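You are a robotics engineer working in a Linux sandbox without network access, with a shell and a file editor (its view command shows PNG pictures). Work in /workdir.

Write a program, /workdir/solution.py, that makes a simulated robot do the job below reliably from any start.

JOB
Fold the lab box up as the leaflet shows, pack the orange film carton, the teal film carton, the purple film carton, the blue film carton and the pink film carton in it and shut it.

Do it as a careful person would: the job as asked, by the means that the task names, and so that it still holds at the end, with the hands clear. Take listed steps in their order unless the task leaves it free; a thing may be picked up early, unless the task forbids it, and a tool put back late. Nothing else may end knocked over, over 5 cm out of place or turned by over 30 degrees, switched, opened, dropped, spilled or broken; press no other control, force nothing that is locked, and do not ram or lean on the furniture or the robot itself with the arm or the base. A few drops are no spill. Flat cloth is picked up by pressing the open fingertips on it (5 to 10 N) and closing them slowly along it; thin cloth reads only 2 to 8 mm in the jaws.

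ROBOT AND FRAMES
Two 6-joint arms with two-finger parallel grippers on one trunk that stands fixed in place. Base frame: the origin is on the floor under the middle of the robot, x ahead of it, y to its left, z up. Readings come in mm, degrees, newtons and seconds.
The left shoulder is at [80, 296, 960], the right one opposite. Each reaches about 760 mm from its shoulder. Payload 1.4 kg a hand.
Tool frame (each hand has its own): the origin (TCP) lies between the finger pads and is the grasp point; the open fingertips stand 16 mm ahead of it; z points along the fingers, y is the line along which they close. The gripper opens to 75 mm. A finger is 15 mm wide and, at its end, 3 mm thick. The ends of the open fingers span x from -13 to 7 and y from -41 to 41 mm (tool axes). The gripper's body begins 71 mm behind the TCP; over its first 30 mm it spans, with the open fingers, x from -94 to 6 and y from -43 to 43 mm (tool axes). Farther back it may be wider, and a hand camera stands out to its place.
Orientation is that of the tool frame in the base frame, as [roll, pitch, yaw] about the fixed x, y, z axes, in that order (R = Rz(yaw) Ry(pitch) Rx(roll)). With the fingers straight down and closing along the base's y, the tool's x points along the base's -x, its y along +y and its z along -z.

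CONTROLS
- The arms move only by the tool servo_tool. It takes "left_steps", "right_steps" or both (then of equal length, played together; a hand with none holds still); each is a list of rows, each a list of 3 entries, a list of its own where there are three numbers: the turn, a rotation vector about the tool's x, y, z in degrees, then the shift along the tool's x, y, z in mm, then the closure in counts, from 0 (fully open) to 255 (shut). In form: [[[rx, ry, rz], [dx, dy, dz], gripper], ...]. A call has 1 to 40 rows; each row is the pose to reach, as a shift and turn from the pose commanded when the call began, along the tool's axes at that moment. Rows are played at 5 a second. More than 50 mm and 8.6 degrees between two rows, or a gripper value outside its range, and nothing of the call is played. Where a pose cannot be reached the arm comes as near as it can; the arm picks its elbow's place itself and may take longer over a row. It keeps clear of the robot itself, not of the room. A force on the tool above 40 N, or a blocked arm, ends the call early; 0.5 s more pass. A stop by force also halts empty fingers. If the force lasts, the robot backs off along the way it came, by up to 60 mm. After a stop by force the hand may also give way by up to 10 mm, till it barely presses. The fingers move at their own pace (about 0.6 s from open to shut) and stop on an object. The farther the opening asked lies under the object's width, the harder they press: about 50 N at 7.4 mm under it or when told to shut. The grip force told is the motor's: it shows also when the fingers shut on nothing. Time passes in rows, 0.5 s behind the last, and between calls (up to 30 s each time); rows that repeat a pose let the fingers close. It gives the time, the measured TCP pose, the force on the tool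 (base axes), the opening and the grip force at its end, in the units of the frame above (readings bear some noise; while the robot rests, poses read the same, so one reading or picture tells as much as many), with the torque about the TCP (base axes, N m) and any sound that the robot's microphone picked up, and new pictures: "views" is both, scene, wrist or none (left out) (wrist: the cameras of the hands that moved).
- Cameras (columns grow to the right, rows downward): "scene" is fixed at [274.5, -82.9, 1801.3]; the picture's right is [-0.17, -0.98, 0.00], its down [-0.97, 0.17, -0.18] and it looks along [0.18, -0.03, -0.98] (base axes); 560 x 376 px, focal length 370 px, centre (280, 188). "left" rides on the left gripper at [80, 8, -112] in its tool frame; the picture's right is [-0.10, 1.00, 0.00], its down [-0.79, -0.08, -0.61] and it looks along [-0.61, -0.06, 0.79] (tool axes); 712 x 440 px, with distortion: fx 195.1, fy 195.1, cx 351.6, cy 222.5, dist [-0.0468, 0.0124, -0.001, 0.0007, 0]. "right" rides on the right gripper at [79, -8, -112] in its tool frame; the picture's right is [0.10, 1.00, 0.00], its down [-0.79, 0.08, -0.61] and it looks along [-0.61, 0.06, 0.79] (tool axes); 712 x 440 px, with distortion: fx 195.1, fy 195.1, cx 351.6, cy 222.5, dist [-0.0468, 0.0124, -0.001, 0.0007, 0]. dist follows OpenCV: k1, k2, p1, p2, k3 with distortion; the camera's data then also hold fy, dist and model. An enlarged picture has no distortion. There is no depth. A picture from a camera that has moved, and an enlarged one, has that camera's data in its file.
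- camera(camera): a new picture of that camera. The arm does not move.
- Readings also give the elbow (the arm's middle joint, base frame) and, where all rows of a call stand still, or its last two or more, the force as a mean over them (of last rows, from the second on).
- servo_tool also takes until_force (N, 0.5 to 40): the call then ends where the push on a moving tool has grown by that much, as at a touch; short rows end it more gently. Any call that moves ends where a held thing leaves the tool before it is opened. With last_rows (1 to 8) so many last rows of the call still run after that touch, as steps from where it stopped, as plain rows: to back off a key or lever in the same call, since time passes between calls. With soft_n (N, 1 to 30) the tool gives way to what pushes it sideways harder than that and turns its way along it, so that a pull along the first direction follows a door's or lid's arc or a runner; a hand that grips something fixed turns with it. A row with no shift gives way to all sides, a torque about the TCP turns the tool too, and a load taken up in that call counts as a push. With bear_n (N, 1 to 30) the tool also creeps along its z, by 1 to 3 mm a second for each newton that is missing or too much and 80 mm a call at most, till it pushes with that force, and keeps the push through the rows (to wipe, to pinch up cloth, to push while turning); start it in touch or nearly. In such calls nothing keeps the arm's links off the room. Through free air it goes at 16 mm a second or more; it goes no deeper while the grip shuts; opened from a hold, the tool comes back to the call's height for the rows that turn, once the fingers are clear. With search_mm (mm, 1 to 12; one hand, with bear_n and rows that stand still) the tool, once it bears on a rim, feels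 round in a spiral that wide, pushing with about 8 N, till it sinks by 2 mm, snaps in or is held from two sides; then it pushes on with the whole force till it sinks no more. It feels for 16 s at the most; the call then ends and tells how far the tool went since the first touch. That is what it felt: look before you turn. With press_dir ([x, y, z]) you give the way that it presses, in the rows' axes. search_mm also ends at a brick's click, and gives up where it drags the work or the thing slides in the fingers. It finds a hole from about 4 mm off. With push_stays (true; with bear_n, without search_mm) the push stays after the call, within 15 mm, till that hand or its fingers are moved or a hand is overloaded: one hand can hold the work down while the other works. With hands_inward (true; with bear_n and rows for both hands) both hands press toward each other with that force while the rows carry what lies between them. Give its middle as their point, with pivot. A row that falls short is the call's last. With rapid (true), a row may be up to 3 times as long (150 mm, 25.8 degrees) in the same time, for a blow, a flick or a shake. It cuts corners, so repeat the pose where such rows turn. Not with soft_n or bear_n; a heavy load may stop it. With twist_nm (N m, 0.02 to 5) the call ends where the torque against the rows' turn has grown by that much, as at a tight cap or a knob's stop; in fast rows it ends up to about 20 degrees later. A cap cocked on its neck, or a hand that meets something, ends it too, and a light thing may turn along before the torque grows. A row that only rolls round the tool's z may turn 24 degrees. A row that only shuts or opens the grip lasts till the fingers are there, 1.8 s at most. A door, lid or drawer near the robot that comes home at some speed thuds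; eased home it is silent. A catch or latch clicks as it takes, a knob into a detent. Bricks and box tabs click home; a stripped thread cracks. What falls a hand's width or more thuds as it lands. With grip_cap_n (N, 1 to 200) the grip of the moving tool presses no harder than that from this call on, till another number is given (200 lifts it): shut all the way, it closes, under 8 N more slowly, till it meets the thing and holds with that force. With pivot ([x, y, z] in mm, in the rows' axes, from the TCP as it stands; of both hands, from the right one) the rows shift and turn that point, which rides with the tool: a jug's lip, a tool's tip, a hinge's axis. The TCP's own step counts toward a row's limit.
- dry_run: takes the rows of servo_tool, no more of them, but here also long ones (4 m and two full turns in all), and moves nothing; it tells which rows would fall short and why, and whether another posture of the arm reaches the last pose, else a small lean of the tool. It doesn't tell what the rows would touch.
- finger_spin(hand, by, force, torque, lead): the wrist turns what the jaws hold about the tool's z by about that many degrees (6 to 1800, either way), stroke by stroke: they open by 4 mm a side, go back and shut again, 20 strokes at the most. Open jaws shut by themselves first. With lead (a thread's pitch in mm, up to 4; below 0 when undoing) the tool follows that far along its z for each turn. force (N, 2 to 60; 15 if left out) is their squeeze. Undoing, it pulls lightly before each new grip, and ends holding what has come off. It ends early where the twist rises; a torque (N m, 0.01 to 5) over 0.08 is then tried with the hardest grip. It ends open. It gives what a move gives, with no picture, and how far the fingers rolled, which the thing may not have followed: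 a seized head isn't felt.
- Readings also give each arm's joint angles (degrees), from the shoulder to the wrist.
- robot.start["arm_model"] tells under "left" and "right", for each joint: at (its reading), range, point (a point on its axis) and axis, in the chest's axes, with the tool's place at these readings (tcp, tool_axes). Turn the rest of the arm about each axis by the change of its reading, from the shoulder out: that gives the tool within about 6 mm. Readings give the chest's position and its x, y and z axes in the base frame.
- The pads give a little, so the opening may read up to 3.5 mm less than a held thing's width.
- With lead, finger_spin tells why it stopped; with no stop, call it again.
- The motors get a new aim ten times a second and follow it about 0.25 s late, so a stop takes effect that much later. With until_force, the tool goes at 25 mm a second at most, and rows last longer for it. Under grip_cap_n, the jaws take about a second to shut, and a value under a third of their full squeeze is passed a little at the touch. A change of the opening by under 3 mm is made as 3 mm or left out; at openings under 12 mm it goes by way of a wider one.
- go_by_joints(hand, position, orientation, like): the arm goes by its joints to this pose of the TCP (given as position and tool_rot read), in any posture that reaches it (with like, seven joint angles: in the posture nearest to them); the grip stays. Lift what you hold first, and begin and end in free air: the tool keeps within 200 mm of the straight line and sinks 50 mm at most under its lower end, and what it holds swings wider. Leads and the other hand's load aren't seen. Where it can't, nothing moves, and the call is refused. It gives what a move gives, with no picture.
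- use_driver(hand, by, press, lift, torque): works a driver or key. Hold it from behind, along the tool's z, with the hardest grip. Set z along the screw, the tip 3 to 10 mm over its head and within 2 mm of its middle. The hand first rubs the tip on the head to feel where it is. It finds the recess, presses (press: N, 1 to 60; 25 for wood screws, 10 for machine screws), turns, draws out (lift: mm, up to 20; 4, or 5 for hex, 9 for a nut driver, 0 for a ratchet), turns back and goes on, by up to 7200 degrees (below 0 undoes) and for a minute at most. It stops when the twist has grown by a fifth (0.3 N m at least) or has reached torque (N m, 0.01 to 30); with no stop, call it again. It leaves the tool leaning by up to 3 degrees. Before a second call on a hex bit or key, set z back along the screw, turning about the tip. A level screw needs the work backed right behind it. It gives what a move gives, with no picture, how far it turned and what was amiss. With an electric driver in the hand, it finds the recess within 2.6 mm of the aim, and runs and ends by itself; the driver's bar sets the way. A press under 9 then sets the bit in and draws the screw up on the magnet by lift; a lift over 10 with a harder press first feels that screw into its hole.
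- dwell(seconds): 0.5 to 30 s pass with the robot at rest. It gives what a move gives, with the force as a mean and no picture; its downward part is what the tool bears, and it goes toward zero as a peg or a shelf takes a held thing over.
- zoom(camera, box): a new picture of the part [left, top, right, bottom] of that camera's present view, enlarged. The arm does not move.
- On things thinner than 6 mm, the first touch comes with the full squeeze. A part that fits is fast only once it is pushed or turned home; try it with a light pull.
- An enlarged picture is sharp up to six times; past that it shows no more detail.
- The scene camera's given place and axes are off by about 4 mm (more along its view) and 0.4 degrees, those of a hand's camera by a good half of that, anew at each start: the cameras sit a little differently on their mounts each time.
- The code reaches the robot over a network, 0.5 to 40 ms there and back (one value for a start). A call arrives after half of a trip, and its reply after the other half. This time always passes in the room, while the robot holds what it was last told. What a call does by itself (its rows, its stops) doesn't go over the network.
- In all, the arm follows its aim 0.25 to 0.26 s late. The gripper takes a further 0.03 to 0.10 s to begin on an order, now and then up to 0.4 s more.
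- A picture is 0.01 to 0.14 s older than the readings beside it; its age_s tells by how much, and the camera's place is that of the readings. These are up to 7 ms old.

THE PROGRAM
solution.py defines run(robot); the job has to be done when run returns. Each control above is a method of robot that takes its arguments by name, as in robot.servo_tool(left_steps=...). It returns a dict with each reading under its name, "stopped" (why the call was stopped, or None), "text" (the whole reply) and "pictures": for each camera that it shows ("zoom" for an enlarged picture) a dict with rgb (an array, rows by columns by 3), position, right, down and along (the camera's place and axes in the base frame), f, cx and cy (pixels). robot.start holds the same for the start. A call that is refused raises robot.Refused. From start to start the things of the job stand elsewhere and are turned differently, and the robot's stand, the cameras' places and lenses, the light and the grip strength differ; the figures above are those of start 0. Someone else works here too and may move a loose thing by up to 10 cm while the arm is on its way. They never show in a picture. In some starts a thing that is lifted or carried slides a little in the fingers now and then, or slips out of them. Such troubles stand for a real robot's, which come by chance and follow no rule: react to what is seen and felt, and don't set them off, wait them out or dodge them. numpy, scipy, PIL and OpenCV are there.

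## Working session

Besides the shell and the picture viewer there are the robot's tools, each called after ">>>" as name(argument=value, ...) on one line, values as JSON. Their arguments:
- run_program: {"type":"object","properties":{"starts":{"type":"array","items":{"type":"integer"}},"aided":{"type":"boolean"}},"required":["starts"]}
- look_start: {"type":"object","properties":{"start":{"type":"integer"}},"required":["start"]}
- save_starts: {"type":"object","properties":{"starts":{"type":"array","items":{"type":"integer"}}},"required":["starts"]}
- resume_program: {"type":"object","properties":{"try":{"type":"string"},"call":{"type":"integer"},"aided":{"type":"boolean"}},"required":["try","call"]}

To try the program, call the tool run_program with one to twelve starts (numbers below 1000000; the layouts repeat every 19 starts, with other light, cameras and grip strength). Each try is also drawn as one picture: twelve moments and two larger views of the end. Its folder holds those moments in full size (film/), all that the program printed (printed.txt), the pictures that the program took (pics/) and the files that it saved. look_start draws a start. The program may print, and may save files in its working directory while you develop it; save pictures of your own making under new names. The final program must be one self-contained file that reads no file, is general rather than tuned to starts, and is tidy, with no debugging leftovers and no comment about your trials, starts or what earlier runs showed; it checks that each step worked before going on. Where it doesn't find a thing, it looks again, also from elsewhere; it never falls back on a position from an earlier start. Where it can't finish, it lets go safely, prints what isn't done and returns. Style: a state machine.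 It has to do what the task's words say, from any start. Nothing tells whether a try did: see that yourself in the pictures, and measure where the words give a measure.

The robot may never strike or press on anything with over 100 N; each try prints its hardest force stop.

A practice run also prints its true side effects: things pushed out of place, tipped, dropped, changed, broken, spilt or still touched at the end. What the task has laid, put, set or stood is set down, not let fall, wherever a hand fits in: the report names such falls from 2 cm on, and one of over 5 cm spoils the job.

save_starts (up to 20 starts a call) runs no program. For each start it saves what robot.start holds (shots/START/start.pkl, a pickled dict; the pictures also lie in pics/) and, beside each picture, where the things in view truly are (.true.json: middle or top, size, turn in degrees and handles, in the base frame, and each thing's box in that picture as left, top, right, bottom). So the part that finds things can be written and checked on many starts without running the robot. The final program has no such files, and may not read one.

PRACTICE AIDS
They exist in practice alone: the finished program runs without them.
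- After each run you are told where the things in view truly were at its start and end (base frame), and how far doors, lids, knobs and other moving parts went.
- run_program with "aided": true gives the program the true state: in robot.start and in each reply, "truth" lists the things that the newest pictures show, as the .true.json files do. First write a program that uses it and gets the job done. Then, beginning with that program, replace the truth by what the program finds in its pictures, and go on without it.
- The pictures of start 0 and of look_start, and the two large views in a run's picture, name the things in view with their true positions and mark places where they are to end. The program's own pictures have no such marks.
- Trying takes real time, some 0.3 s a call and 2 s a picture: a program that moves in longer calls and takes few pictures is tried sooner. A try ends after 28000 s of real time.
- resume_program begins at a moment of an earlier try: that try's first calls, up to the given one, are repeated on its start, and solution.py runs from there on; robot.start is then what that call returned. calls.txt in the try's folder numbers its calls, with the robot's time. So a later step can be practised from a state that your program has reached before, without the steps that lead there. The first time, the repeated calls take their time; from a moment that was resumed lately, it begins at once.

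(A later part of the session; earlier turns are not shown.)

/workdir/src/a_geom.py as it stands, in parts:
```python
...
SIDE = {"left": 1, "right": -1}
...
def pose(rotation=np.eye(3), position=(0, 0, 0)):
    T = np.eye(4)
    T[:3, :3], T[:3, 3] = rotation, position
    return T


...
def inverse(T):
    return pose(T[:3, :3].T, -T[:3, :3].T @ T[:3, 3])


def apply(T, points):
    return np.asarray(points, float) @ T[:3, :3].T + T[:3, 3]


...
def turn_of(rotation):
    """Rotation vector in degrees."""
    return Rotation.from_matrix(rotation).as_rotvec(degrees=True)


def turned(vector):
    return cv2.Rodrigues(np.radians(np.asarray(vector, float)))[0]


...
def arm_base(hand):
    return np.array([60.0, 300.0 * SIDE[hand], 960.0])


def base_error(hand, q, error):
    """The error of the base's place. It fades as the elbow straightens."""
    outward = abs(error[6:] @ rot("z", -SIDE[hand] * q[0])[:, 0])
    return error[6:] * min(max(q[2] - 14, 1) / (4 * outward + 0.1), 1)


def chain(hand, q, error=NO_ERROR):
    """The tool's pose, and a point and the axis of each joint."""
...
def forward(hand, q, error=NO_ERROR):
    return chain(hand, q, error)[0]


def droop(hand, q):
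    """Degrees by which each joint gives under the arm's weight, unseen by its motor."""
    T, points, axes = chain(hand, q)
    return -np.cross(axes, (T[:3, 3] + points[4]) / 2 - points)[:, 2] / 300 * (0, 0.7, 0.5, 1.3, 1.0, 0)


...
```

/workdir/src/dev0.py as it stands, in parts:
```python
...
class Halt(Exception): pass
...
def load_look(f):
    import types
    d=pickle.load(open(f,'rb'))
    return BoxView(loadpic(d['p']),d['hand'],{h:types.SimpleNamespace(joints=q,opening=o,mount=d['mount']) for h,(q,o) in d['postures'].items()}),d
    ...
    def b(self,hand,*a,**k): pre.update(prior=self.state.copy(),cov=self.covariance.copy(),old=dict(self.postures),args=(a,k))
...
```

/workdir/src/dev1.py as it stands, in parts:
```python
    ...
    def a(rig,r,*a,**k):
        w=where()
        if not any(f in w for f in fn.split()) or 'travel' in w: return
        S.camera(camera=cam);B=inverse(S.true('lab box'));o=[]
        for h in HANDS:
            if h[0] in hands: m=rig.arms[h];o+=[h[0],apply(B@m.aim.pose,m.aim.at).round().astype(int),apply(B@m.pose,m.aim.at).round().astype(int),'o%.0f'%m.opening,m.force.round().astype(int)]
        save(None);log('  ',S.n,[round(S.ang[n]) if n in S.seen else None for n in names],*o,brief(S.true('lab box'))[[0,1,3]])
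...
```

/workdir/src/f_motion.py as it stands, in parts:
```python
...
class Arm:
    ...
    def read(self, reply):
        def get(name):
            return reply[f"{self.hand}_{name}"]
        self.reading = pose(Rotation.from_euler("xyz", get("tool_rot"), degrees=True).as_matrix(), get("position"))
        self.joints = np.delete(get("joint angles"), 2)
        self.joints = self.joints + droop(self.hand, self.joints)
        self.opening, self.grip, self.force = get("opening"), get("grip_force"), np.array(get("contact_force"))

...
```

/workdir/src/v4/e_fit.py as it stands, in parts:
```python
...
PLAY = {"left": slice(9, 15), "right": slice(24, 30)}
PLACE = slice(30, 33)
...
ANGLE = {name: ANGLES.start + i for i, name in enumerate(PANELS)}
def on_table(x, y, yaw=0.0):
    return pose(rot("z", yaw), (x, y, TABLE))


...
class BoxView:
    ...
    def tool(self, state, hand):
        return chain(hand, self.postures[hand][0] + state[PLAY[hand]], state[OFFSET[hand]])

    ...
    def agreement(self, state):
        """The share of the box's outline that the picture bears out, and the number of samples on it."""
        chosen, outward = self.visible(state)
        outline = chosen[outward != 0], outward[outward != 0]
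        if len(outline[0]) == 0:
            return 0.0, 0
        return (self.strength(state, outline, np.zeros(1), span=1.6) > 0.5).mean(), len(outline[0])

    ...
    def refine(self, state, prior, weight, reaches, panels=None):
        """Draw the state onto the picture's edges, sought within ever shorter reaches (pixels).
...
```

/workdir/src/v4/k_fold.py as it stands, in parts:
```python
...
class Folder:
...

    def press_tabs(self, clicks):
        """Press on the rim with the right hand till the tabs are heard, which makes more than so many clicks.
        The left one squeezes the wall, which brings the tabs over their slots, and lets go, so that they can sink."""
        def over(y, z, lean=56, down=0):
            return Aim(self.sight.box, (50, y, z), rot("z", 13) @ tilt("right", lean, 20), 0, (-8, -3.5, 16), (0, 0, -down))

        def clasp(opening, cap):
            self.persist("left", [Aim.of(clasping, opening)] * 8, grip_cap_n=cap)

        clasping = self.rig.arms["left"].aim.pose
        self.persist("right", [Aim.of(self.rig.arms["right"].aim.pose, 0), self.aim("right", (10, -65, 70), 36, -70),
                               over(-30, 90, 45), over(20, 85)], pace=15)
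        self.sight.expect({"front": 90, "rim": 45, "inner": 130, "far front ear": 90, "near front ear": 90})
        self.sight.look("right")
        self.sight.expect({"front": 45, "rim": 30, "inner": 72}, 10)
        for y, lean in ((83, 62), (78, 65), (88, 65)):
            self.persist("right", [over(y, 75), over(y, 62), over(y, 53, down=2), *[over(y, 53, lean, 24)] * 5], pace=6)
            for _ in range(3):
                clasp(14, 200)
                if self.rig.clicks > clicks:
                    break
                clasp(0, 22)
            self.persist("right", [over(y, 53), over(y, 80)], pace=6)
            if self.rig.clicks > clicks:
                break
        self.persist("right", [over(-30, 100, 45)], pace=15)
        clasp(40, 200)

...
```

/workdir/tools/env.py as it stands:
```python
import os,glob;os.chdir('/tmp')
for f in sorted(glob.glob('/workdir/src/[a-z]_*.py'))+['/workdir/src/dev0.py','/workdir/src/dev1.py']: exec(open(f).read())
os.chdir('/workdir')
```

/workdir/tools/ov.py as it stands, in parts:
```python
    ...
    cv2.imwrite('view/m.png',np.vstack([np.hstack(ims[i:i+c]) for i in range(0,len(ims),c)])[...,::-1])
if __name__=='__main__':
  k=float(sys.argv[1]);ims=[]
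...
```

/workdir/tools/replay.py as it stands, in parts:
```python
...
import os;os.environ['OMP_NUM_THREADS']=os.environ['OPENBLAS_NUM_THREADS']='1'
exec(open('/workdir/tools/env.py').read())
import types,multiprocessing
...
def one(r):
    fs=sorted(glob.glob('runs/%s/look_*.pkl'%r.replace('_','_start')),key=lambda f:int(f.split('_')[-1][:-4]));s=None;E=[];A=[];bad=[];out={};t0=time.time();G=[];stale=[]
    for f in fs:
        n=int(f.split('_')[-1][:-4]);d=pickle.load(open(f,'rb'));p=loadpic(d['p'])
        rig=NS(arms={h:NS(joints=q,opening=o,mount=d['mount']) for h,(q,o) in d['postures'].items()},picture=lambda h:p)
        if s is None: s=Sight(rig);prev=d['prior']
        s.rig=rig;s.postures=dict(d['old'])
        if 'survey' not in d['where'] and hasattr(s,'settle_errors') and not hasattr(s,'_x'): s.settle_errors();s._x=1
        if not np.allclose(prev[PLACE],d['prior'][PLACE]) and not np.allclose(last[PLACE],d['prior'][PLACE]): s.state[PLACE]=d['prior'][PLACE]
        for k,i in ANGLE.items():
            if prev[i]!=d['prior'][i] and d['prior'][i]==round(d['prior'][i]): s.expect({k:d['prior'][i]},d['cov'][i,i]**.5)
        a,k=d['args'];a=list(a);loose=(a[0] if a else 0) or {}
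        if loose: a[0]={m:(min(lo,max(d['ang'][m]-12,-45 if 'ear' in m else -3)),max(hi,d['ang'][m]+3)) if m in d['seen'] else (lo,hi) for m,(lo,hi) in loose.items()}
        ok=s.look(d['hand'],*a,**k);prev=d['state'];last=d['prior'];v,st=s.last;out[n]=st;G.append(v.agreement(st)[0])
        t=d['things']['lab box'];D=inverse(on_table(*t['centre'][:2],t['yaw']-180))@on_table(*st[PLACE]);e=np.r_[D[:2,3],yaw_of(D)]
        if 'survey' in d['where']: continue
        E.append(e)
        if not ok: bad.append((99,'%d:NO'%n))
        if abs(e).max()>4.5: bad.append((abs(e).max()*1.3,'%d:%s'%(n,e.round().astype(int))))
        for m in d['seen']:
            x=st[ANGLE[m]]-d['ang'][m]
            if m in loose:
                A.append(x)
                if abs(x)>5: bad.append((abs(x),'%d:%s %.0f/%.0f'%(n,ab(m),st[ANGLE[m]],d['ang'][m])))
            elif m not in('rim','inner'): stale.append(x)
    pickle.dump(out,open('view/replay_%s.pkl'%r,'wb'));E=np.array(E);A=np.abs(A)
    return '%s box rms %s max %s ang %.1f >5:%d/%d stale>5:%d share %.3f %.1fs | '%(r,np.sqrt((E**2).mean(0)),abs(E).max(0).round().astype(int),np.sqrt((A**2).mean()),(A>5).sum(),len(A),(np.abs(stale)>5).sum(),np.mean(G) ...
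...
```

```bash
cd /workdir && python3 tools/replay.py "exec(open('/tmp/v.py').read());P.update(clip=0,creep=1);SHOW=4" 107_8 107_2 107_7 107_4 107_11 107_19 2>&1 | head -4; cat > tools/free.py <<'E'
exec(open('/workdir/tools/env.py').read())
out=[]
for r in sys.argv[1:]:
  R=pickle.load(open('view/replay_%s.pkl'%r,'rb'))
  for n,st in R.items():
    v,d=load_look('runs/%s/look_%d.pkl'%(r.replace('_','_start'),n));h=d['hand'];st=st.copy()
    if v.agreement(st)[0]<.9 or n<10 or 'pack' in d['where'] or 'press_tabs' in d['where']: continue
    for k in d['seen']: st[ANGLE[k]]=d['ang'][k]
    sp=np.full(len(st),1e-3);sp[PLAY[h]]=8;s,I=v.refine(st,st,np.diag(sp**-2.),(4.5,2.5,1.5,1.5));C=np.linalg.inv(I)[PLAY[h],PLAY[h]]
    t=d['things']['lab box'];B=on_table(*t['centre'][:2],t['yaw']-180);T,p,a=v.tool(s,h);J=np.r_[np.radians(np.cross(a,T[:3,3]-p)).T,a.T]
    q=qd=v.postures[h][0]
    for _ in range(3): q=qd-droop(h,q)
    out.append(dict(r=r,n=n,h=h,q=q,T=B@inverse(on_table(*s[PLACE]))@T,C=J@C@J.T,B=B,g=v.agreement(s)[0],where=d['where'],mount=v.mount))
pickle.dump(out,open('view/free.pkl','wb'));print(len(out),np.median([np.sqrt(d['C'].diagonal()) for d in out],0)*10)
E
python3 tools/free.py 107_8 107_2 107_7 107_4 107_11
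cat > tools/glob_fit.py <<'E'
exec(open('/workdir/tools/env.py').read())
np.set_printoptions(precision=2)
D=[d for d in pickle.load(open('view/free.pkl','rb')) if d['g']>.9];arms=sorted({(d['r'],d['h']) for d in D})
D=[d for d in D if np.allclose(d['mount'],[e for e in D if (e['r'],e['h'])==(d['r'],d['h'])][-1]['mount'])]
for d in D:
    h=d['h'];T,p,a=chain(h,d['q']);d['a']=arms.index((d['r'],h));y=np.r_[np.radians(np.cross((0,0,1),T[:3,3]-d['B'][:3,3])),0,0,1]*.3
    d['W']=np.linalg.inv(np.linalg.cholesky(4*d['C']+np.diag([.8,.8,.6,.1,.1,.1])**2+np.outer(y,y)))
    mom=lambda c:-np.cross(a,c-p)[:,2]*-1/100
    d['m']=np.array([mom(apply(T,(-44,0,-100))),mom(apply(T,(56,0,-100)))-mom(apply(T,(-44,0,-100)))])*-1
    d['J']=np.r_[np.radians(np.cross(a,T[:3,3]-p)).T,a.T];d['T0']=T
def fit(use,show=0):
    # linear in all but the fade, which is re-evaluated
    X=np.zeros((len(arms),15));G=dict(lin=6,com=6,sgn=6,gain=6,rot=3,tool=3,base=3);idx=np.cumsum([0]+[G[u] for u in use]);g=np.zeros(idx[-1]);w=np.ones(len(D))
    for it in range(6):
        A=[];b=[]
        for d in D:
            h=d['h'];q=d['q']+droop(h,d['q']);x=X[d['a']];J=d['J'];R=d['T0'][:3,:3];s=SIDE[h]
            T=forward(h,q,x[:9])@pose(turned(x[9:12]),x[12:]);sc=np.linalg.norm(base_error(h,q,x[:9]+1e-9))/np.linalg.norm(x[6:9]+1e-9)
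            F=dict(lin=J*d['m'][0],com=J*d['m'][1],sgn=J*np.tanh((d['m'][0]+COM*d['m'][1])/.1),gain=J*(q-(30,30,100,40,90,0))/100,rot=np.r_[np.radians(np.cross(np.eye(3),T[:3,3]-arm_base(h))).T,np.eye(3)]*(s,1,s),tool=np.r_[R*(1,s,1),0*R],base=np.r_[np.diag([1,s,1]),0*R])
            Gm=np.hstack([F[u] for u in use]+[np.zeros((6,0))]);r=np.r_[(d['T']-T)[:3,3],turn_of(d['T'][:3,:3]@T[:3,:3].T)]-Gm@g
            M=np.zeros((6,X.size));M[:,15*d['a']:15*d['a']+15]=np.c_[J,np.r_[sc*np.eye(3),0*R],np.r_[0*R,R],np.r_[R,0*R]];d['res']=r
            A.append(d['W']@np.c_[M,Gm]);b.append(d['W']@r)
        chi=np.array([x@x/6 for x in b]);w=1/np.sqrt(1+chi/4) if it>1 else w
        pr=np.r_[np.tile([.6,1,1,3,3,3,20,20,20,MR,MR,MR,1,1,2],len(arms)),[3]*len(g)]
        st=np.linalg.lstsq(np.vstack([a*k for a,k in zip(A,w)]+[np.diag(1/pr)]),np.r_[np.concatenate([a*k for a,k in zip(b,w)]),-np.r_[X.ravel(),g]/pr],rcond=None)[0];X+=st[:X.size].reshape(X.shape);g+=st[X.size:]
    print(use,'chi %.2f'%np.log1p(chi).mean(),np.sqrt(np.mean([d['res']**2 for d in D],0)),*[g[idx[i]:idx[i+1]] for i in range(len(use))])
    if show: print(X.mean(0),'\n',X.std(0))
COM=.1;MR=.25
if __name__=='__main__':
  print(len(D));fit([],1)
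  for u in ('lin','lin com','sgn','gain','rot','tool','base'): fit(u.split())
  fit('lin com sgn gain'.split(),1)
E
python3 tools/glob_fit.py | sed 's/  */ /g;s/\[ /[/g'
```

```text
/workdir/tools/replay.py:33: RuntimeWarning: Mean of empty slice.
  return '%s box rms %s max %s ang %.1f >5:%d/%d stale>5:%d share %.3f %.1fs | '%(r,np.sqrt((E**2).mean(0)),abs(E).max(0).round().astype(int),np.sqrt((A**2).mean()),(A>5).sum(),len(A),(np.abs(stale)>5).sum(),np.mean(G),(time.time()-t0)/len(fs))+' '.join(b for _,b in sorted(bad)[::-1][:SHOW])
numpy/_core/_methods.py:144: RuntimeWarning: invalid value encountered in scalar divide
  ret = ret.dtype.type(ret / rcount)
169 [5.7 4.  6.4 1.9 2.7 1. ]
164
[] chi 0.67 [1.64 1.47 1.61 0.52 0.46 0.35]
[-0.01 -1.25 1.04 -0.26 0.51 0.47 5.89 -0.52 0.97 -0.12 0.05 0.01 -0.32 -0.27 0. ] 
 [0.32 0.34 0.36 2.82 1.3 2.37 12.07 3.95 2.96 0.12 0.21 0.03 0.54 0.67 1.54]
['lin'] chi 0.66 [1.62 1.46 1.57 0.52 0.44 0.35] [0. -0.08 0.12 -0.4 -0.38 0. ]
['lin', 'com'] chi 0.65 [1.62 1.47 1.56 0.51 0.44 0.35] [-0. -0.05 0.08 -0.32 -0.26 0. ] [0. 0.36 -0.32 -0. 0.07 0.14]
['sgn'] chi 0.66 [1.65 1.46 1.55 0.51 0.44 0.35] [0. -1.65 1.47 -0.08 -0.01 0.18]
['gain'] chi 0.65 [1.58 1.46 1.61 0.51 0.45 0.35] [-0.96 -0.5 -0.33 -0.99 0.15 0.16]
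['rot'] chi 0.60 [1.71 1.45 1.58 0.53 0.49 0.35] [-0.31 -1.15 -0.25]
['tool'] chi 0.67 [1.66 1.47 1.61 0.52 0.46 0.35] [-0.5 -0.74 -0.11]
['base'] chi 0.67 [1.65 1.47 1.61 0.52 0.46 0.35] [0.62 -0.44 0.23]
['lin', 'com', 'sgn', 'gain'] chi 0.61 [1.53 1.49 1.5 0.49 0.45 0.35] [-0. 0.3 -0.4 -0.35 -4.95 0. ] [-0. -0.17 0.48 -0.54 0.03 0.1 ] [0. -3.3 1.65 -0.06 0.27 0.12] [-0.35 -1.52 -1.07 -3.06 -4.24 0.09]
[-0.16 -0.04 0.02 1.08 0.56 0.36 5.41 -0.47 -7.54 -0.11 0.01 0. -0.36 -0.23 -0.67] 
 [0.35 0.38 0.48 2.44 1.32 2.37 12.42 4.24 2.43 0.12 0.22 0.03 0.59 0.75 1.45]
```

```bash
cd /workdir; ls; ls src tools; wc -l src/*.py; ls /tmp/v.py; cat /tmp/v.py
```

```text
__pycache__
lg
mk
pics
runs
shots
solution.py
src
start0
tools
view
src:
a_geom.py
b_model.py
c_picture.py
d_tips.py
dev0.py
dev1.py
e1.py
e2.py
e3.py
e4.py
e5.py
e6.py
e7.py
e8.py
e_fit.py
f_motion.py
g_sight.py
h_cartons.py
k_fold.py
m_pack.py
old
s1.py
v1
v2
v3
v4
x1.py
x2.py
x3.py
x4.py
z_job.py

tools:
bare.py
cal.py
cam.py
camfit.py
colfit.py
dry.py
ed.py
env.py
errfit.py
fr.py
free.py
glob_fit.py
hand.py
handrect.py
kinfit.py
lay2.py
layouts.py
mont.py
ov.py
pics.py
plot.py
pnp0.py
rect.py
replay.py
s1.py
shots.py
t1.py
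t2.py
t3.py
t4.py
tv.py
   150 src/a_geom.py
   126 src/b_model.py
    41 src/c_picture.py
    34 src/d_tips.py
   120 src/dev0.py
    48 src/dev1.py
     6 src/e1.py
    22 src/e2.py
    13 src/e3.py
    26 src/e4.py
    18 src/e5.py
     4 src/e6.py
    12 src/e7.py
    19 src/e8.py
   150 src/e_fit.py
   191 src/f_motion.py
   190 src/g_sight.py
    73 src/h_cartons.py
   345 src/k_fold.py
   259 src/m_pack.py
    16 src/s1.py
   268 src/x1.py
     2 src/x2.py
     9 src/x3.py
    21 src/x4.py
   239 src/z_job.py
  2402 total
/tmp/v.py
P=dict(dedup=1,wo=1,whole=1,clip=15,creep=0,freeze=0,twice=0,base=.25,rw=1,play=1,peaks=1,sp=4,fold=20)
def shares(s,pixels,along,normals):
    apart=np.float32(pixels[:,None]-pixels);spacing=np.maximum(5*np.linalg.norm(along,axis=1),P['sp'])[:,None]
    across=apart[...,0]*normals[:,:1]+apart[...,1]*normals[:,1:];lengthwise=apart[...,0]*normals[:,1:]-apart[...,1]*normals[:,:1]
    return 1/(np.clip(1.5-np.abs(across)/1.5,0,1)*np.clip(1-np.abs(lengthwise)/spacing,0,1)).sum(1)
BoxView.shares=shares
def score(self,state,panels=None):
    edges=self.visible(state,None if P['whole'] else panels)
    if len(edges[0])==0: return 0.
    w=self.shares(*self.locate(state,edges[0])[1:]) if P['dedup'] else 1
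    return (self.strength(state,edges,np.array([-.4,.4])).mean(1)-P['base'])@(w*(1+(P['wo']-1)*np.abs(edges[1])))
BoxView.score=score
import inspect,textwrap
src=open('/workdir/src/e_fit.py').read();r=textwrap.dedent(src[src.index('    def refine'):src.index('    def sweep')])
r=r.replace("np.where(outward != 0, 1.0, 0.5)","np.where(outward != 0, 1.0, 0.5)*(self.shares(*self.locate(state,chosen)[1:]) if P['rw'] else 1)");exec(r);BoxView.refine=refine
_i=BoxView.__init__
def init(self,*a):
    _i(self,*a)
    if P['clip']:
        rgb=self.picture.rgb;hsv=cv2.cvtColor(cv2.GaussianBlur(rgb,(0,0),1),cv2.COLOR_RGB2HSV);w=self.features[...,0]
        m=cv2.erode(np.uint8((abs(hsv[...,0]-37)<12)&(w>.07)),np.ones((7,7)))>0
        if m.sum()>200: self.features[...,0]=np.minimum(w,np.percentile(w[m],P['clip']))
BoxView.__init__=init
_v=Sight.view
def view(self,hand):
    if P['creep']: self.doubt(ANGLES,P['creep']*(abs(self.state[ANGLES])>8)*(self.covariance.diagonal()[ANGLES]>.003))
    return _v(self,hand)
Sight.view=view
def settle(self):
    if P['freeze']:
        for part in OFFSET.values(): self.covariance[part]*=P['freeze'];self.covariance[:,part]*=P['freeze']
Sight.settle_errors=settle
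```

```bash
cd /workdir; cat src/e_fit.py
```

```text
# ---------------------------------------------------------------- fitting the box to a picture
# One vector holds all that is estimated. For each arm: its lasting errors, and the play of its joints,
# which goes with the posture. For the box: x, y and yaw on the table, and every crease's angle.

OFFSET = {"left": slice(0, 9), "right": slice(15, 24)}
PLAY = {"left": slice(9, 15), "right": slice(24, 30)}
PLACE = slice(30, 33)
ANGLES = slice(33, 33 + len(PANELS))
ANGLE = {name: ANGLES.start + i for i, name in enumerate(PANELS)}


def on_table(x, y, yaw=0.0):
    return pose(rot("z", yaw), (x, y, TABLE))


def panel_places(state):
    poses = panel_poses(dict(zip(PANELS, state[ANGLES])))
    return on_table(*state[PLACE]) @ np.array([poses[name] for name in PANELS])


def panel_corners(state):
    return [apply(T, [(x, y, 0) for x, y in panel[3]]) for T, panel in zip(panel_places(state), PANELS.values())]


def edge_points(state):
    T = panel_places(state)[EDGE_PANEL]
    return np.einsum("nij,nj->ni", T[:, :3, :3], EDGE_POINT) + T[:, :3, 3]


class BoxView:
    """A hand camera's picture, compared with the edges that a state would show in it."""

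    def __init__(self, picture, hand, arms):
        self.picture, self.hand, self.mount = picture, hand, arms[hand].mount
        self.postures = {name: (arm.joints, arm.opening) for name, arm in arms.items()}
        rgb = cv2.GaussianBlur(picture.rgb, (0, 0), 0.5)
        light = rgb.sum(-1) + 20
        self.features = np.dstack([(rgb[..., 0] - rgb[..., 2]) / light, np.log(light)])

    def tool(self, state, hand):
        return chain(hand, self.postures[hand][0] + state[PLAY[hand]], state[OFFSET[hand]])

    def camera(self, state):
        return self.tool(state, self.hand)[0] @ self.mount

    def hands(self, state):
        return np.vstack([hand_solids(self.tool(state, hand)[0], self.postures[hand][1], hand != self.hand)
                          for hand in HANDS])

    def locate(self, state, chosen):
        """Points, pixels, pixel steps along a millimetre, and unit normals of the chosen edge samples."""
        T, into = panel_places(state)[EDGE_PANEL[chosen]], inverse(self.camera(state))
        points = np.einsum("nij,nj->ni", T[:, :3, :3], EDGE_POINT[chosen]) + T[:, :3, 3]
        onward = points + np.einsum("nij,nj->ni", T[:, :3, :3], EDGE_DIRECTION[chosen])
        pixels = self.picture.project(apply(into, points))
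        along = self.picture.project(apply(into, onward)) - pixels
        return points, pixels, along, unit(along[:, ::-1] * (1, -1) + 1e-9)

    def visible(self, state, panels=None):
        """The edge samples in sight, and for each the side on which the box ends there (0 within it)."""
        folded = (EDGE_CREASE < 0) | (state[ANGLES][EDGE_CREASE] > 20)
        chosen = np.flatnonzero(folded if panels is None else folded & panels[EDGE_PANEL])
        points, pixels, along, normals = self.locate(state, chosen)
        camera = self.camera(state)
        eye, box = camera[:3, 3], PANEL_SOLIDS @ np.linalg.inv(panel_places(state))
        keep = np.flatnonzero(self.picture.holds(pixels) & (np.linalg.norm(along, axis=1) > 0.2))
        keep = keep[first_hit(np.vstack([box, self.hands(state)]), eye, points[keep]) > 1]
        points = points[keep]
        aside = normals[keep] @ camera[:3, :2].T * ((points - eye) @ camera[:3, 2:3]) * 0.5 / self.picture.focal[0]
        ahead, behind = (np.isinf(first_hit(box, eye, points + k * aside)) & np.isinf(first_hit(box, eye, points + 6 * k * aside))
                         for k in (1, -1))
        return chosen[keep], ahead.astype(int) - behind

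    def strength(self, state, edges, offsets, span=0.75):
        """From 0 to 1, how much the picture looks like each edge at these offsets across it."""
        chosen, outward = edges
        _, pixels, along, normals = self.locate(state, chosen)
        across = pixels[:, None] + np.r_[offsets - span, offsets + span][:, None] * normals[:, None]
        values = sum(sample(self.features, across + k * along[:, None]) for k in (-2.7, -0.9, 0.9, 2.7)) / 4
        change = values[:, :len(offsets)] - values[:, len(offsets):]
        colour, light = np.maximum(change[..., 0] * outward[:, None], 0) / 0.03, np.abs(change[..., 1]) / 0.09
        contrast = np.where(outward[:, None] != 0, colour, light) ** 2
        return contrast / (1 + contrast)

    def score(self, state, panels=None):
        edges = self.visible(state, panels)
        if len(edges[0]) == 0:
            return 0.0
        return (self.strength(state, edges, np.array([-0.4, 0.4])).mean(1) - 0.25) @ (1 + np.abs(edges[1]))

    def agreement(self, state):
        """The share of the box's outline that the picture bears out, and the number of samples on it."""
        chosen, outward = self.visible(state)
        outline = chosen[outward != 0], outward[outward != 0]
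        if len(outline[0]) == 0:
            return 0.0, 0
        return (self.strength(state, outline, np.zeros(1), span=1.6) > 0.5).mean(), len(outline[0])

    def slopes(self, state, chosen):
        """How far each sample moves across its edge, in pixels, for each unit of the state."""
        points, pixels, _, normals = self.locate(state, chosen)
        into, panels = inverse(self.camera(state)), panel_places(state)
        per_mm = np.column_stack([((self.picture.project(apply(into, points + step)) - pixels) * normals).sum(1)
                                  for step in 0.1 * np.eye(3)]) * 10

        def per_degree(centres, axes):
            return np.radians(np.cross(points, per_mm) @ axes.T - per_mm @ np.cross(axes, centres).T)

        centres = np.array([apply(T, (*p[1], CARD / 2)) for T, p in zip(panels, PANELS.values())])
        axes = np.array([T[:3, :2] @ p[2] for T, p in zip(panels, PANELS.values())])
        slopes = np.zeros((len(chosen), len(state)))
        slopes[:, PLAY[self.hand]] = -per_degree(*self.tool(state, self.hand)[1:])
        slopes[:, OFFSET[self.hand]] = np.column_stack([slopes[:, PLAY[self.hand]], -per_mm])
        slopes[:, PLACE] = np.column_stack([per_mm[:, :2], per_degree(centres[:1], np.eye(3)[2:])])
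        slopes[:, ANGLES] = per_degree(centres, axes) * CARRIES[:, EDGE_PANEL[chosen]].T
        return slopes

    def refine(self, state, prior, weight, reaches, panels=None):
        """Draw the state onto the picture's edges, sought within ever shorter reaches (pixels).
        `weight` is the inverse covariance of the `prior`; the result's is returned with it."""
        information = weight
        for reach in reaches:
            chosen, outward = self.visible(state, panels)
            if reach > 3:
                chosen, outward = chosen[outward != 0], outward[outward != 0]
            offsets = np.linspace(-1.5 * reach, 1.5 * reach, int(3 * reach) + 9)
            for _ in range(2 if len(chosen) else 0):
                strength = self.strength(state, (chosen, outward), offsets)
                left, middle, right = strength[:, :-2], strength[:, 1:-1], strength[:, 2:]
                peaks = middle * (middle >= np.maximum(left, right)) * np.exp(-0.5 * (offsets[1:-1] / reach) ** 2)
                best = np.arange(len(chosen)), peaks.argmax(1)
                lopsided = (left - right)[best] / (2 * (left - 2 * middle + right)[best] - 1e-6)
                miss = offsets[1:-1][best[1]] + np.clip(lopsided, -0.5, 0.5) * (offsets[1] - offsets[0])
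                trust = np.clip(peaks[best] - 0.2, 0, None) * np.where(outward != 0, 1.0, 0.5)
                slopes, step = self.slopes(state, chosen), np.zeros(len(state))
                for tolerance in (reach, reach / 2, reach / 4 + 0.2, reach / 8 + 0.4):
                    weighted = slopes.T * trust / (1 + ((miss - slopes @ step) / tolerance) ** 2) ** 2
                    information = weight + weighted @ slopes
                    step = np.linalg.solve(information, weighted @ miss + weight @ (prior - state))
                state = state + step
        return state, information

    def sweep(self, state, name, low, high):
        """The state with one crease at the angle that fits the picture best."""
        panels = CARRIES[PANEL_NAMES.index(name)]
        trials = np.repeat([state], int((high - low) / (1 if name in ("back", "lid") else 2)) + 1, axis=0)
        trials[:, ANGLE[name]] = np.linspace(low, high, len(trials))
        return max(trials, key=lambda trial: self.score(trial, panels))
```

```bash
cd /workdir; cat src/g_sight.py; cat tools/replay.py
```

```text
# ---------------------------------------------------------------- top views of the table

CELL = 4.0
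GRID = np.dstack(np.broadcast_arrays(*np.meshgrid(np.arange(100, 760, CELL), np.arange(-520, 560, CELL)), TABLE))


def top_view(view, state):
    """For each cell of the table's grid: its pixel in a view, and whether the view shows it."""
    camera = view.camera(state)
    pixels = view.picture.project(apply(inverse(camera), GRID))
    shown = view.picture.holds(pixels) & (unit(GRID - camera[:3, 3])[..., 2] < -0.3)
    shown[shown] = first_hit(view.hands(state), camera[:3, 3], GRID[shown]) > 1
    return pixels, shown


def footprint(shapes, corner=GRID[0, 0], size=GRID.shape[:2]):
    """The cells under the convex hulls of sets of points."""
    cells = np.zeros(size, np.uint8)
    for points in shapes:
        cv2.fillConvexPoly(cells, cv2.convexHull(np.int32(np.round((np.array(points)[:, :2] - corner[:2]) / CELL))), 1)
    return cells > 0


def widened(cells, margin):
    return cv2.distanceTransform(np.uint8(~cells), cv2.DIST_L2, 5) * CELL <= margin


def seek_box(view, state, yaws):
    """x, y and yaw at which the box best covers the warm colours of a top view."""
    pixels, shown = top_view(view, state)
    warmth, eye = sample(view.features[..., 0].copy(), pixels), view.camera(state)[:3, 3]
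    card = np.float32(shown * (np.clip((warmth - np.percentile(warmth[shown], 25)) / 0.12, 0, 1) - 0.5))
    found, trial = [], state.copy()
    for yaw in yaws:
        trial[PLACE][2] = yaw
        shadows = [eye + (corners - eye) * (TABLE - eye[2]) / np.minimum(corners[:, 2:] - eye[2], -20)
                   for corners in panel_corners(trial)]
        shape = footprint(shadows, state[PLACE] - 100 * CELL, (201, 201))
        pattern = np.float32(shape - 2.0 * (widened(shape, 24) & ~widened(shape, 5)))
        match = cv2.filter2D(card, -1, pattern, borderType=cv2.BORDER_CONSTANT)
        found.append((match.max(), *GRID.reshape(-1, 3)[match.argmax(), :2], yaw))
    return max(found)[1:]


class TableMap:
    """Where the table's top is free, and points on what else stands there, such as the boards at its back."""

    BOARD_SLOPE = np.tan(np.radians(62))

    def __init__(self, views, blank, cartons):
        """`blank` and `cartons` list the corners of what is known to lie on the table."""
        contrast, count = np.zeros((2, *GRID.shape[:2]))
        solids = np.array([solid(corners, 9) for corners in cartons])
        for view, state in views:
            pixels, shown = top_view(view, state)
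            shown[shown] = first_hit(solids, view.camera(state)[:3, 3], GRID[shown]) > 1
            shown = ~widened(~shown | footprint(blank), 12)
            light = np.log(sample(cv2.GaussianBlur(view.picture.rgb, (0, 0), 0.8), pixels) + 8)
            contrast += shown * cv2.morphologyEx(light, cv2.MORPH_GRADIENT, np.ones((3, 3))).max(-1)
            count += shown
        self.seen, self.edges = count > 0, contrast > 0.11 * count
        x, y = GRID[..., 0], GRID[..., 1]
        rightmost = np.vstack(cartons)[:, 1].min()
        off_right, off_near = self.past_line(-y, x - 500, 250, -rightmost - 15), self.past_line(-x, y, 300, -300)
        off = (y < rightmost if off_right is None else off_right > 0) | (x < 250 if off_near is None else off_near > 0)
        heights = np.zeros_like(x)
        for middle in range(-300, 450, 60):
            past = self.past_line(x, y - middle, 120, 530)
            if past is not None:
                board = (past > 0) & (np.abs(y - middle) < 120)
                foot = binary_opening((self.edges & (np.abs(past - CELL) < 2 * CELL)).any(1), np.ones(9))[:, None]
                off, heights = off | board, np.maximum(heights, board * foot * (past - CELL) * self.BOARD_SLOPE)
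        clutter = (contrast > 0.4 * count + 0.2) & ~widened(off, 20) & ~widened(footprint(blank + cartons), 35)
        self.free = ~widened(off, 6) & ~widened(clutter, 24) & ~widened(~self.seen & (y > 330), 10) & (x > 245)
        heights = np.maximum(heights, 70 * ~widened(~clutter, 12))
        self.obstacles = np.dstack([x, y, TABLE + heights])[::2, ::2][((heights > 0) & (heights < 330))[::2, ::2]]

    def past_line(self, outward, along, span, start):
        """How far each cell lies past the first straight edge that runs across `outward`; None without one."""
        lines = []
        for slope in np.linspace(-0.12, 0.12, 17):
            past = outward + slope * along - start
            cells = self.seen & (np.abs(along) < span) & (past > 0)
            steps = np.int32(past[cells] / CELL)
            shares = np.bincount(steps, self.edges[cells]) / np.maximum(np.bincount(steps), span / CELL)
            lines += [(step - 10 * shares[step], slope, step) for step in np.flatnonzero(shares > 0.75)]
        if not lines:
            return None
        _, slope, step = min(lines)
        return outward + slope * along - start - step * CELL


# ---------------------------------------------------------------- keeping track of the box

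PLAY_SPREAD = np.array([0.15, 0.15, 0.2, 0.4, 0.4, 0.4])


def usual_errors(hand):
    """Mean and covariance of an arm's lasting errors. They turn the hand by some degrees,
    but at the arm's home they hardly shift it."""
    T, points, axes = chain(hand, joints_for(hand, pose(DOWN, (350, 300 * SIDE[hand], 950)))[0])
    mixing = np.eye(9)
    mixing[6:, :6] = -np.radians(np.cross(axes, T[:3, 3] - points)).T
    mixing = mixing * (0.5, 0.5, 0.7, 3, 3, 3, 2, 1.5, 2.5)
    return np.array([0, -1, 0.7, -0.6, 0, 0, 3, 0, 0]), mixing @ mixing.T


class Sight:
    """What is known of the box and of the arms' errors: a Kalman filter on the hand cameras' pictures."""

    def __init__(self, rig):
        self.rig = rig
        self.state = np.zeros(ANGLES.stop)
        spreads = np.r_[NO_ERROR, PLAY_SPREAD, NO_ERROR, PLAY_SPREAD, 99, 99, 30, [0.05] * len(PANELS)]
        self.covariance = np.diag(spreads ** 2)
        for hand, part in OFFSET.items():
            self.state[part], self.covariance[part, part] = usual_errors(hand)
        self.postures = {hand: arm.joints for hand, arm in rig.arms.items()}

    @property
    def box(self):
        return on_table(*self.state[PLACE])

    @property
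    def angles(self):
        return dict(zip(PANELS, self.state[ANGLES]))

    def doubt(self, part, spread):
        index = np.arange(ANGLES.stop)[part]
        self.covariance[index, index] += np.square(spread)

    def expect(self, angles, spread=3.0):
        for name, angle in angles.items():
            self.state[ANGLE[name]] = angle
            self.covariance[ANGLE[name]] = self.covariance[:, ANGLE[name]] = 0
            self.doubt(ANGLE[name], spread)

    def view(self, hand):
        """Take a picture. What was learnt about the play in another posture fades."""
        view = BoxView(self.rig.picture(hand), hand, self.rig.arms)
        joints, play = self.rig.arms[hand].joints, PLAY[hand]
        kept = 0.85 * np.exp(-np.linalg.norm(joints - self.postures[hand]) / 60)
        self.postures[hand] = joints
        self.state[play] *= kept
        self.covariance[play] *= kept
        self.covariance[:, play] *= kept
        self.doubt(play, PLAY_SPREAD * np.sqrt(1 - kept ** 2))
        return view

    def fit(self, view, prior, moved, loose):
        """First the panels whose angles are known, then each loose one, then all together."""
        covariance = self.covariance.copy()
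        covariance[PLACE, PLACE] += np.diag([moved, moved, moved / 3]) ** 2
        weight, firm = np.linalg.inv(covariance), ~CARRIES[[PANEL_NAMES.index(name) for name in loose]].any(0)
        unsure = moved > 9 or covariance.diagonal()[OFFSET[view.hand]][:6].max() > 0.6
        state = view.refine(prior, prior, weight, (30, 18) * bool(unsure) + (9, 4.5, 2.5), firm)[0]
        for name, (low, high) in loose.items():
            state = view.sweep(state, name, low, high)
        state, information = view.refine(state, prior, weight, (2.5, 1.5))
        return (*view.agreement(state), state, information)

    def look(self, hand, loose=None, moved=3.0, turned_by=30):
        """Fit the box to a new picture. `loose` gives the range of each crease that was worked on, `moved` how far
        the box may have gone. If it is not about there, it is sought all over the table.
        Returns the view, or None if it does not show the box."""
        view, loose = self.view(hand), loose or {}
        for name, (low, high) in loose.items():
            self.expect({name: (low + high) / 2}, (high - low) / 2)
        fits = [self.fit(view, self.state, moved, loose)]
        if fits[0][0] < 0.7:
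            elsewhere = self.state.copy()
            elsewhere[PLACE] = seek_box(view, elsewhere, elsewhere[PLACE][2] + np.arange(-turned_by, turned_by + 1, 5))
            fits.append(self.fit(view, elsewhere, 60, loose))
        share, count, state, information = max(fits, key=lambda fit: fit[0])
        self.last = view, state
        if share < 0.55 or count < 20:
            return None
        self.state, self.covariance = state, np.linalg.inv(information)
        self.rig.arms[hand].error = state[OFFSET[hand]] + 0.6 * np.r_[state[PLAY[hand]], 0, 0, 0]
        return view

    def redone(self, view, state):
        """An earlier fit of the box at rest, with the arm's errors changed so that the box lies where it is now known to."""
        camera = self.box @ inverse(on_table(*state[PLACE])) @ view.camera(state)
        state = self.state.copy()
        state[PLAY[view.hand]] = (joints_for(view.hand, camera @ inverse(view.mount), state[OFFSET[view.hand]])[0]
                                  - view.postures[view.hand][0])
        return state
# replay.py 'code' run... : re-run the filter on recorded looks
import os;os.environ['OMP_NUM_THREADS']=os.environ['OPENBLAS_NUM_THREADS']='1'
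exec(open('/workdir/tools/env.py').read())
import types,multiprocessing
cv2.setNumThreads(1);NS=types.SimpleNamespace;SHOW=5
exec(sys.argv[1])
def one(r):
    fs=sorted(glob.glob('runs/%s/look_*.pkl'%r.replace('_','_start')),key=lambda f:int(f.split('_')[-1][:-4]));s=None;E=[];A=[];bad=[];out={};t0=time.time();G=[];stale=[]
    for f in fs:
        n=int(f.split('_')[-1][:-4]);d=pickle.load(open(f,'rb'));p=loadpic(d['p'])
        rig=NS(arms={h:NS(joints=q,opening=o,mount=d['mount']) for h,(q,o) in d['postures'].items()},picture=lambda h:p)
        if s is None: s=Sight(rig);prev=d['prior']
        s.rig=rig;s.postures=dict(d['old'])
        if 'survey' not in d['where'] and hasattr(s,'settle_errors') and not hasattr(s,'_x'): s.settle_errors();s._x=1
        if not np.allclose(prev[PLACE],d['prior'][PLACE]) and not np.allclose(last[PLACE],d['prior'][PLACE]): s.state[PLACE]=d['prior'][PLACE]
        for k,i in ANGLE.items():
            if prev[i]!=d['prior'][i] and d['prior'][i]==round(d['prior'][i]): s.expect({k:d['prior'][i]},d['cov'][i,i]**.5)
        a,k=d['args'];a=list(a);loose=(a[0] if a else 0) or {}
        if loose: a[0]={m:(min(lo,max(d['ang'][m]-12,-45 if 'ear' in m else -3)),max(hi,d['ang'][m]+3)) if m in d['seen'] else (lo,hi) for m,(lo,hi) in loose.items()}
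        ok=s.look(d['hand'],*a,**k);prev=d['state'];last=d['prior'];v,st=s.last;out[n]=st;G.append(v.agreement(st)[0])
        t=d['things']['lab box'];D=inverse(on_table(*t['centre'][:2],t['yaw']-180))@on_table(*st[PLACE]);e=np.r_[D[:2,3],yaw_of(D)]
        if 'survey' in d['where']: continue
        E.append(e)
        if not ok: bad.append((99,'%d:NO'%n))
        if abs(e).max()>4.5: bad.append((abs(e).max()*1.3,'%d:%s'%(n,e.round().astype(int))))
        for m in d['seen']:
            x=st[ANGLE[m]]-d['ang'][m]
            if m in loose:
                A.append(x)
                if abs(x)>5: bad.append((abs(x),'%d:%s %.0f/%.0f'%(n,ab(m),st[ANGLE[m]],d['ang'][m])))
            elif m not in('rim','inner'): stale.append(x)
    pickle.dump(out,open('view/replay_%s.pkl'%r,'wb'));E=np.array(E);A=np.abs(A)
    return '%s box rms %s max %s ang %.1f >5:%d/%d stale>5:%d share %.3f %.1fs | '%(r,np.sqrt((E**2).mean(0)),abs(E).max(0).round().astype(int),np.sqrt((A**2).mean()),(A>5).sum(),len(A),(np.abs(stale)>5).sum(),np.mean(G),(time.time()-t0)/len(fs))+' '.join(b for _,b in sorted(bad)[::-1][:SHOW])
import re
for o in multiprocessing.Pool(2).imap(one,sys.argv[2:]): print(re.sub(' +',' ',o).replace('[ ','['))
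```

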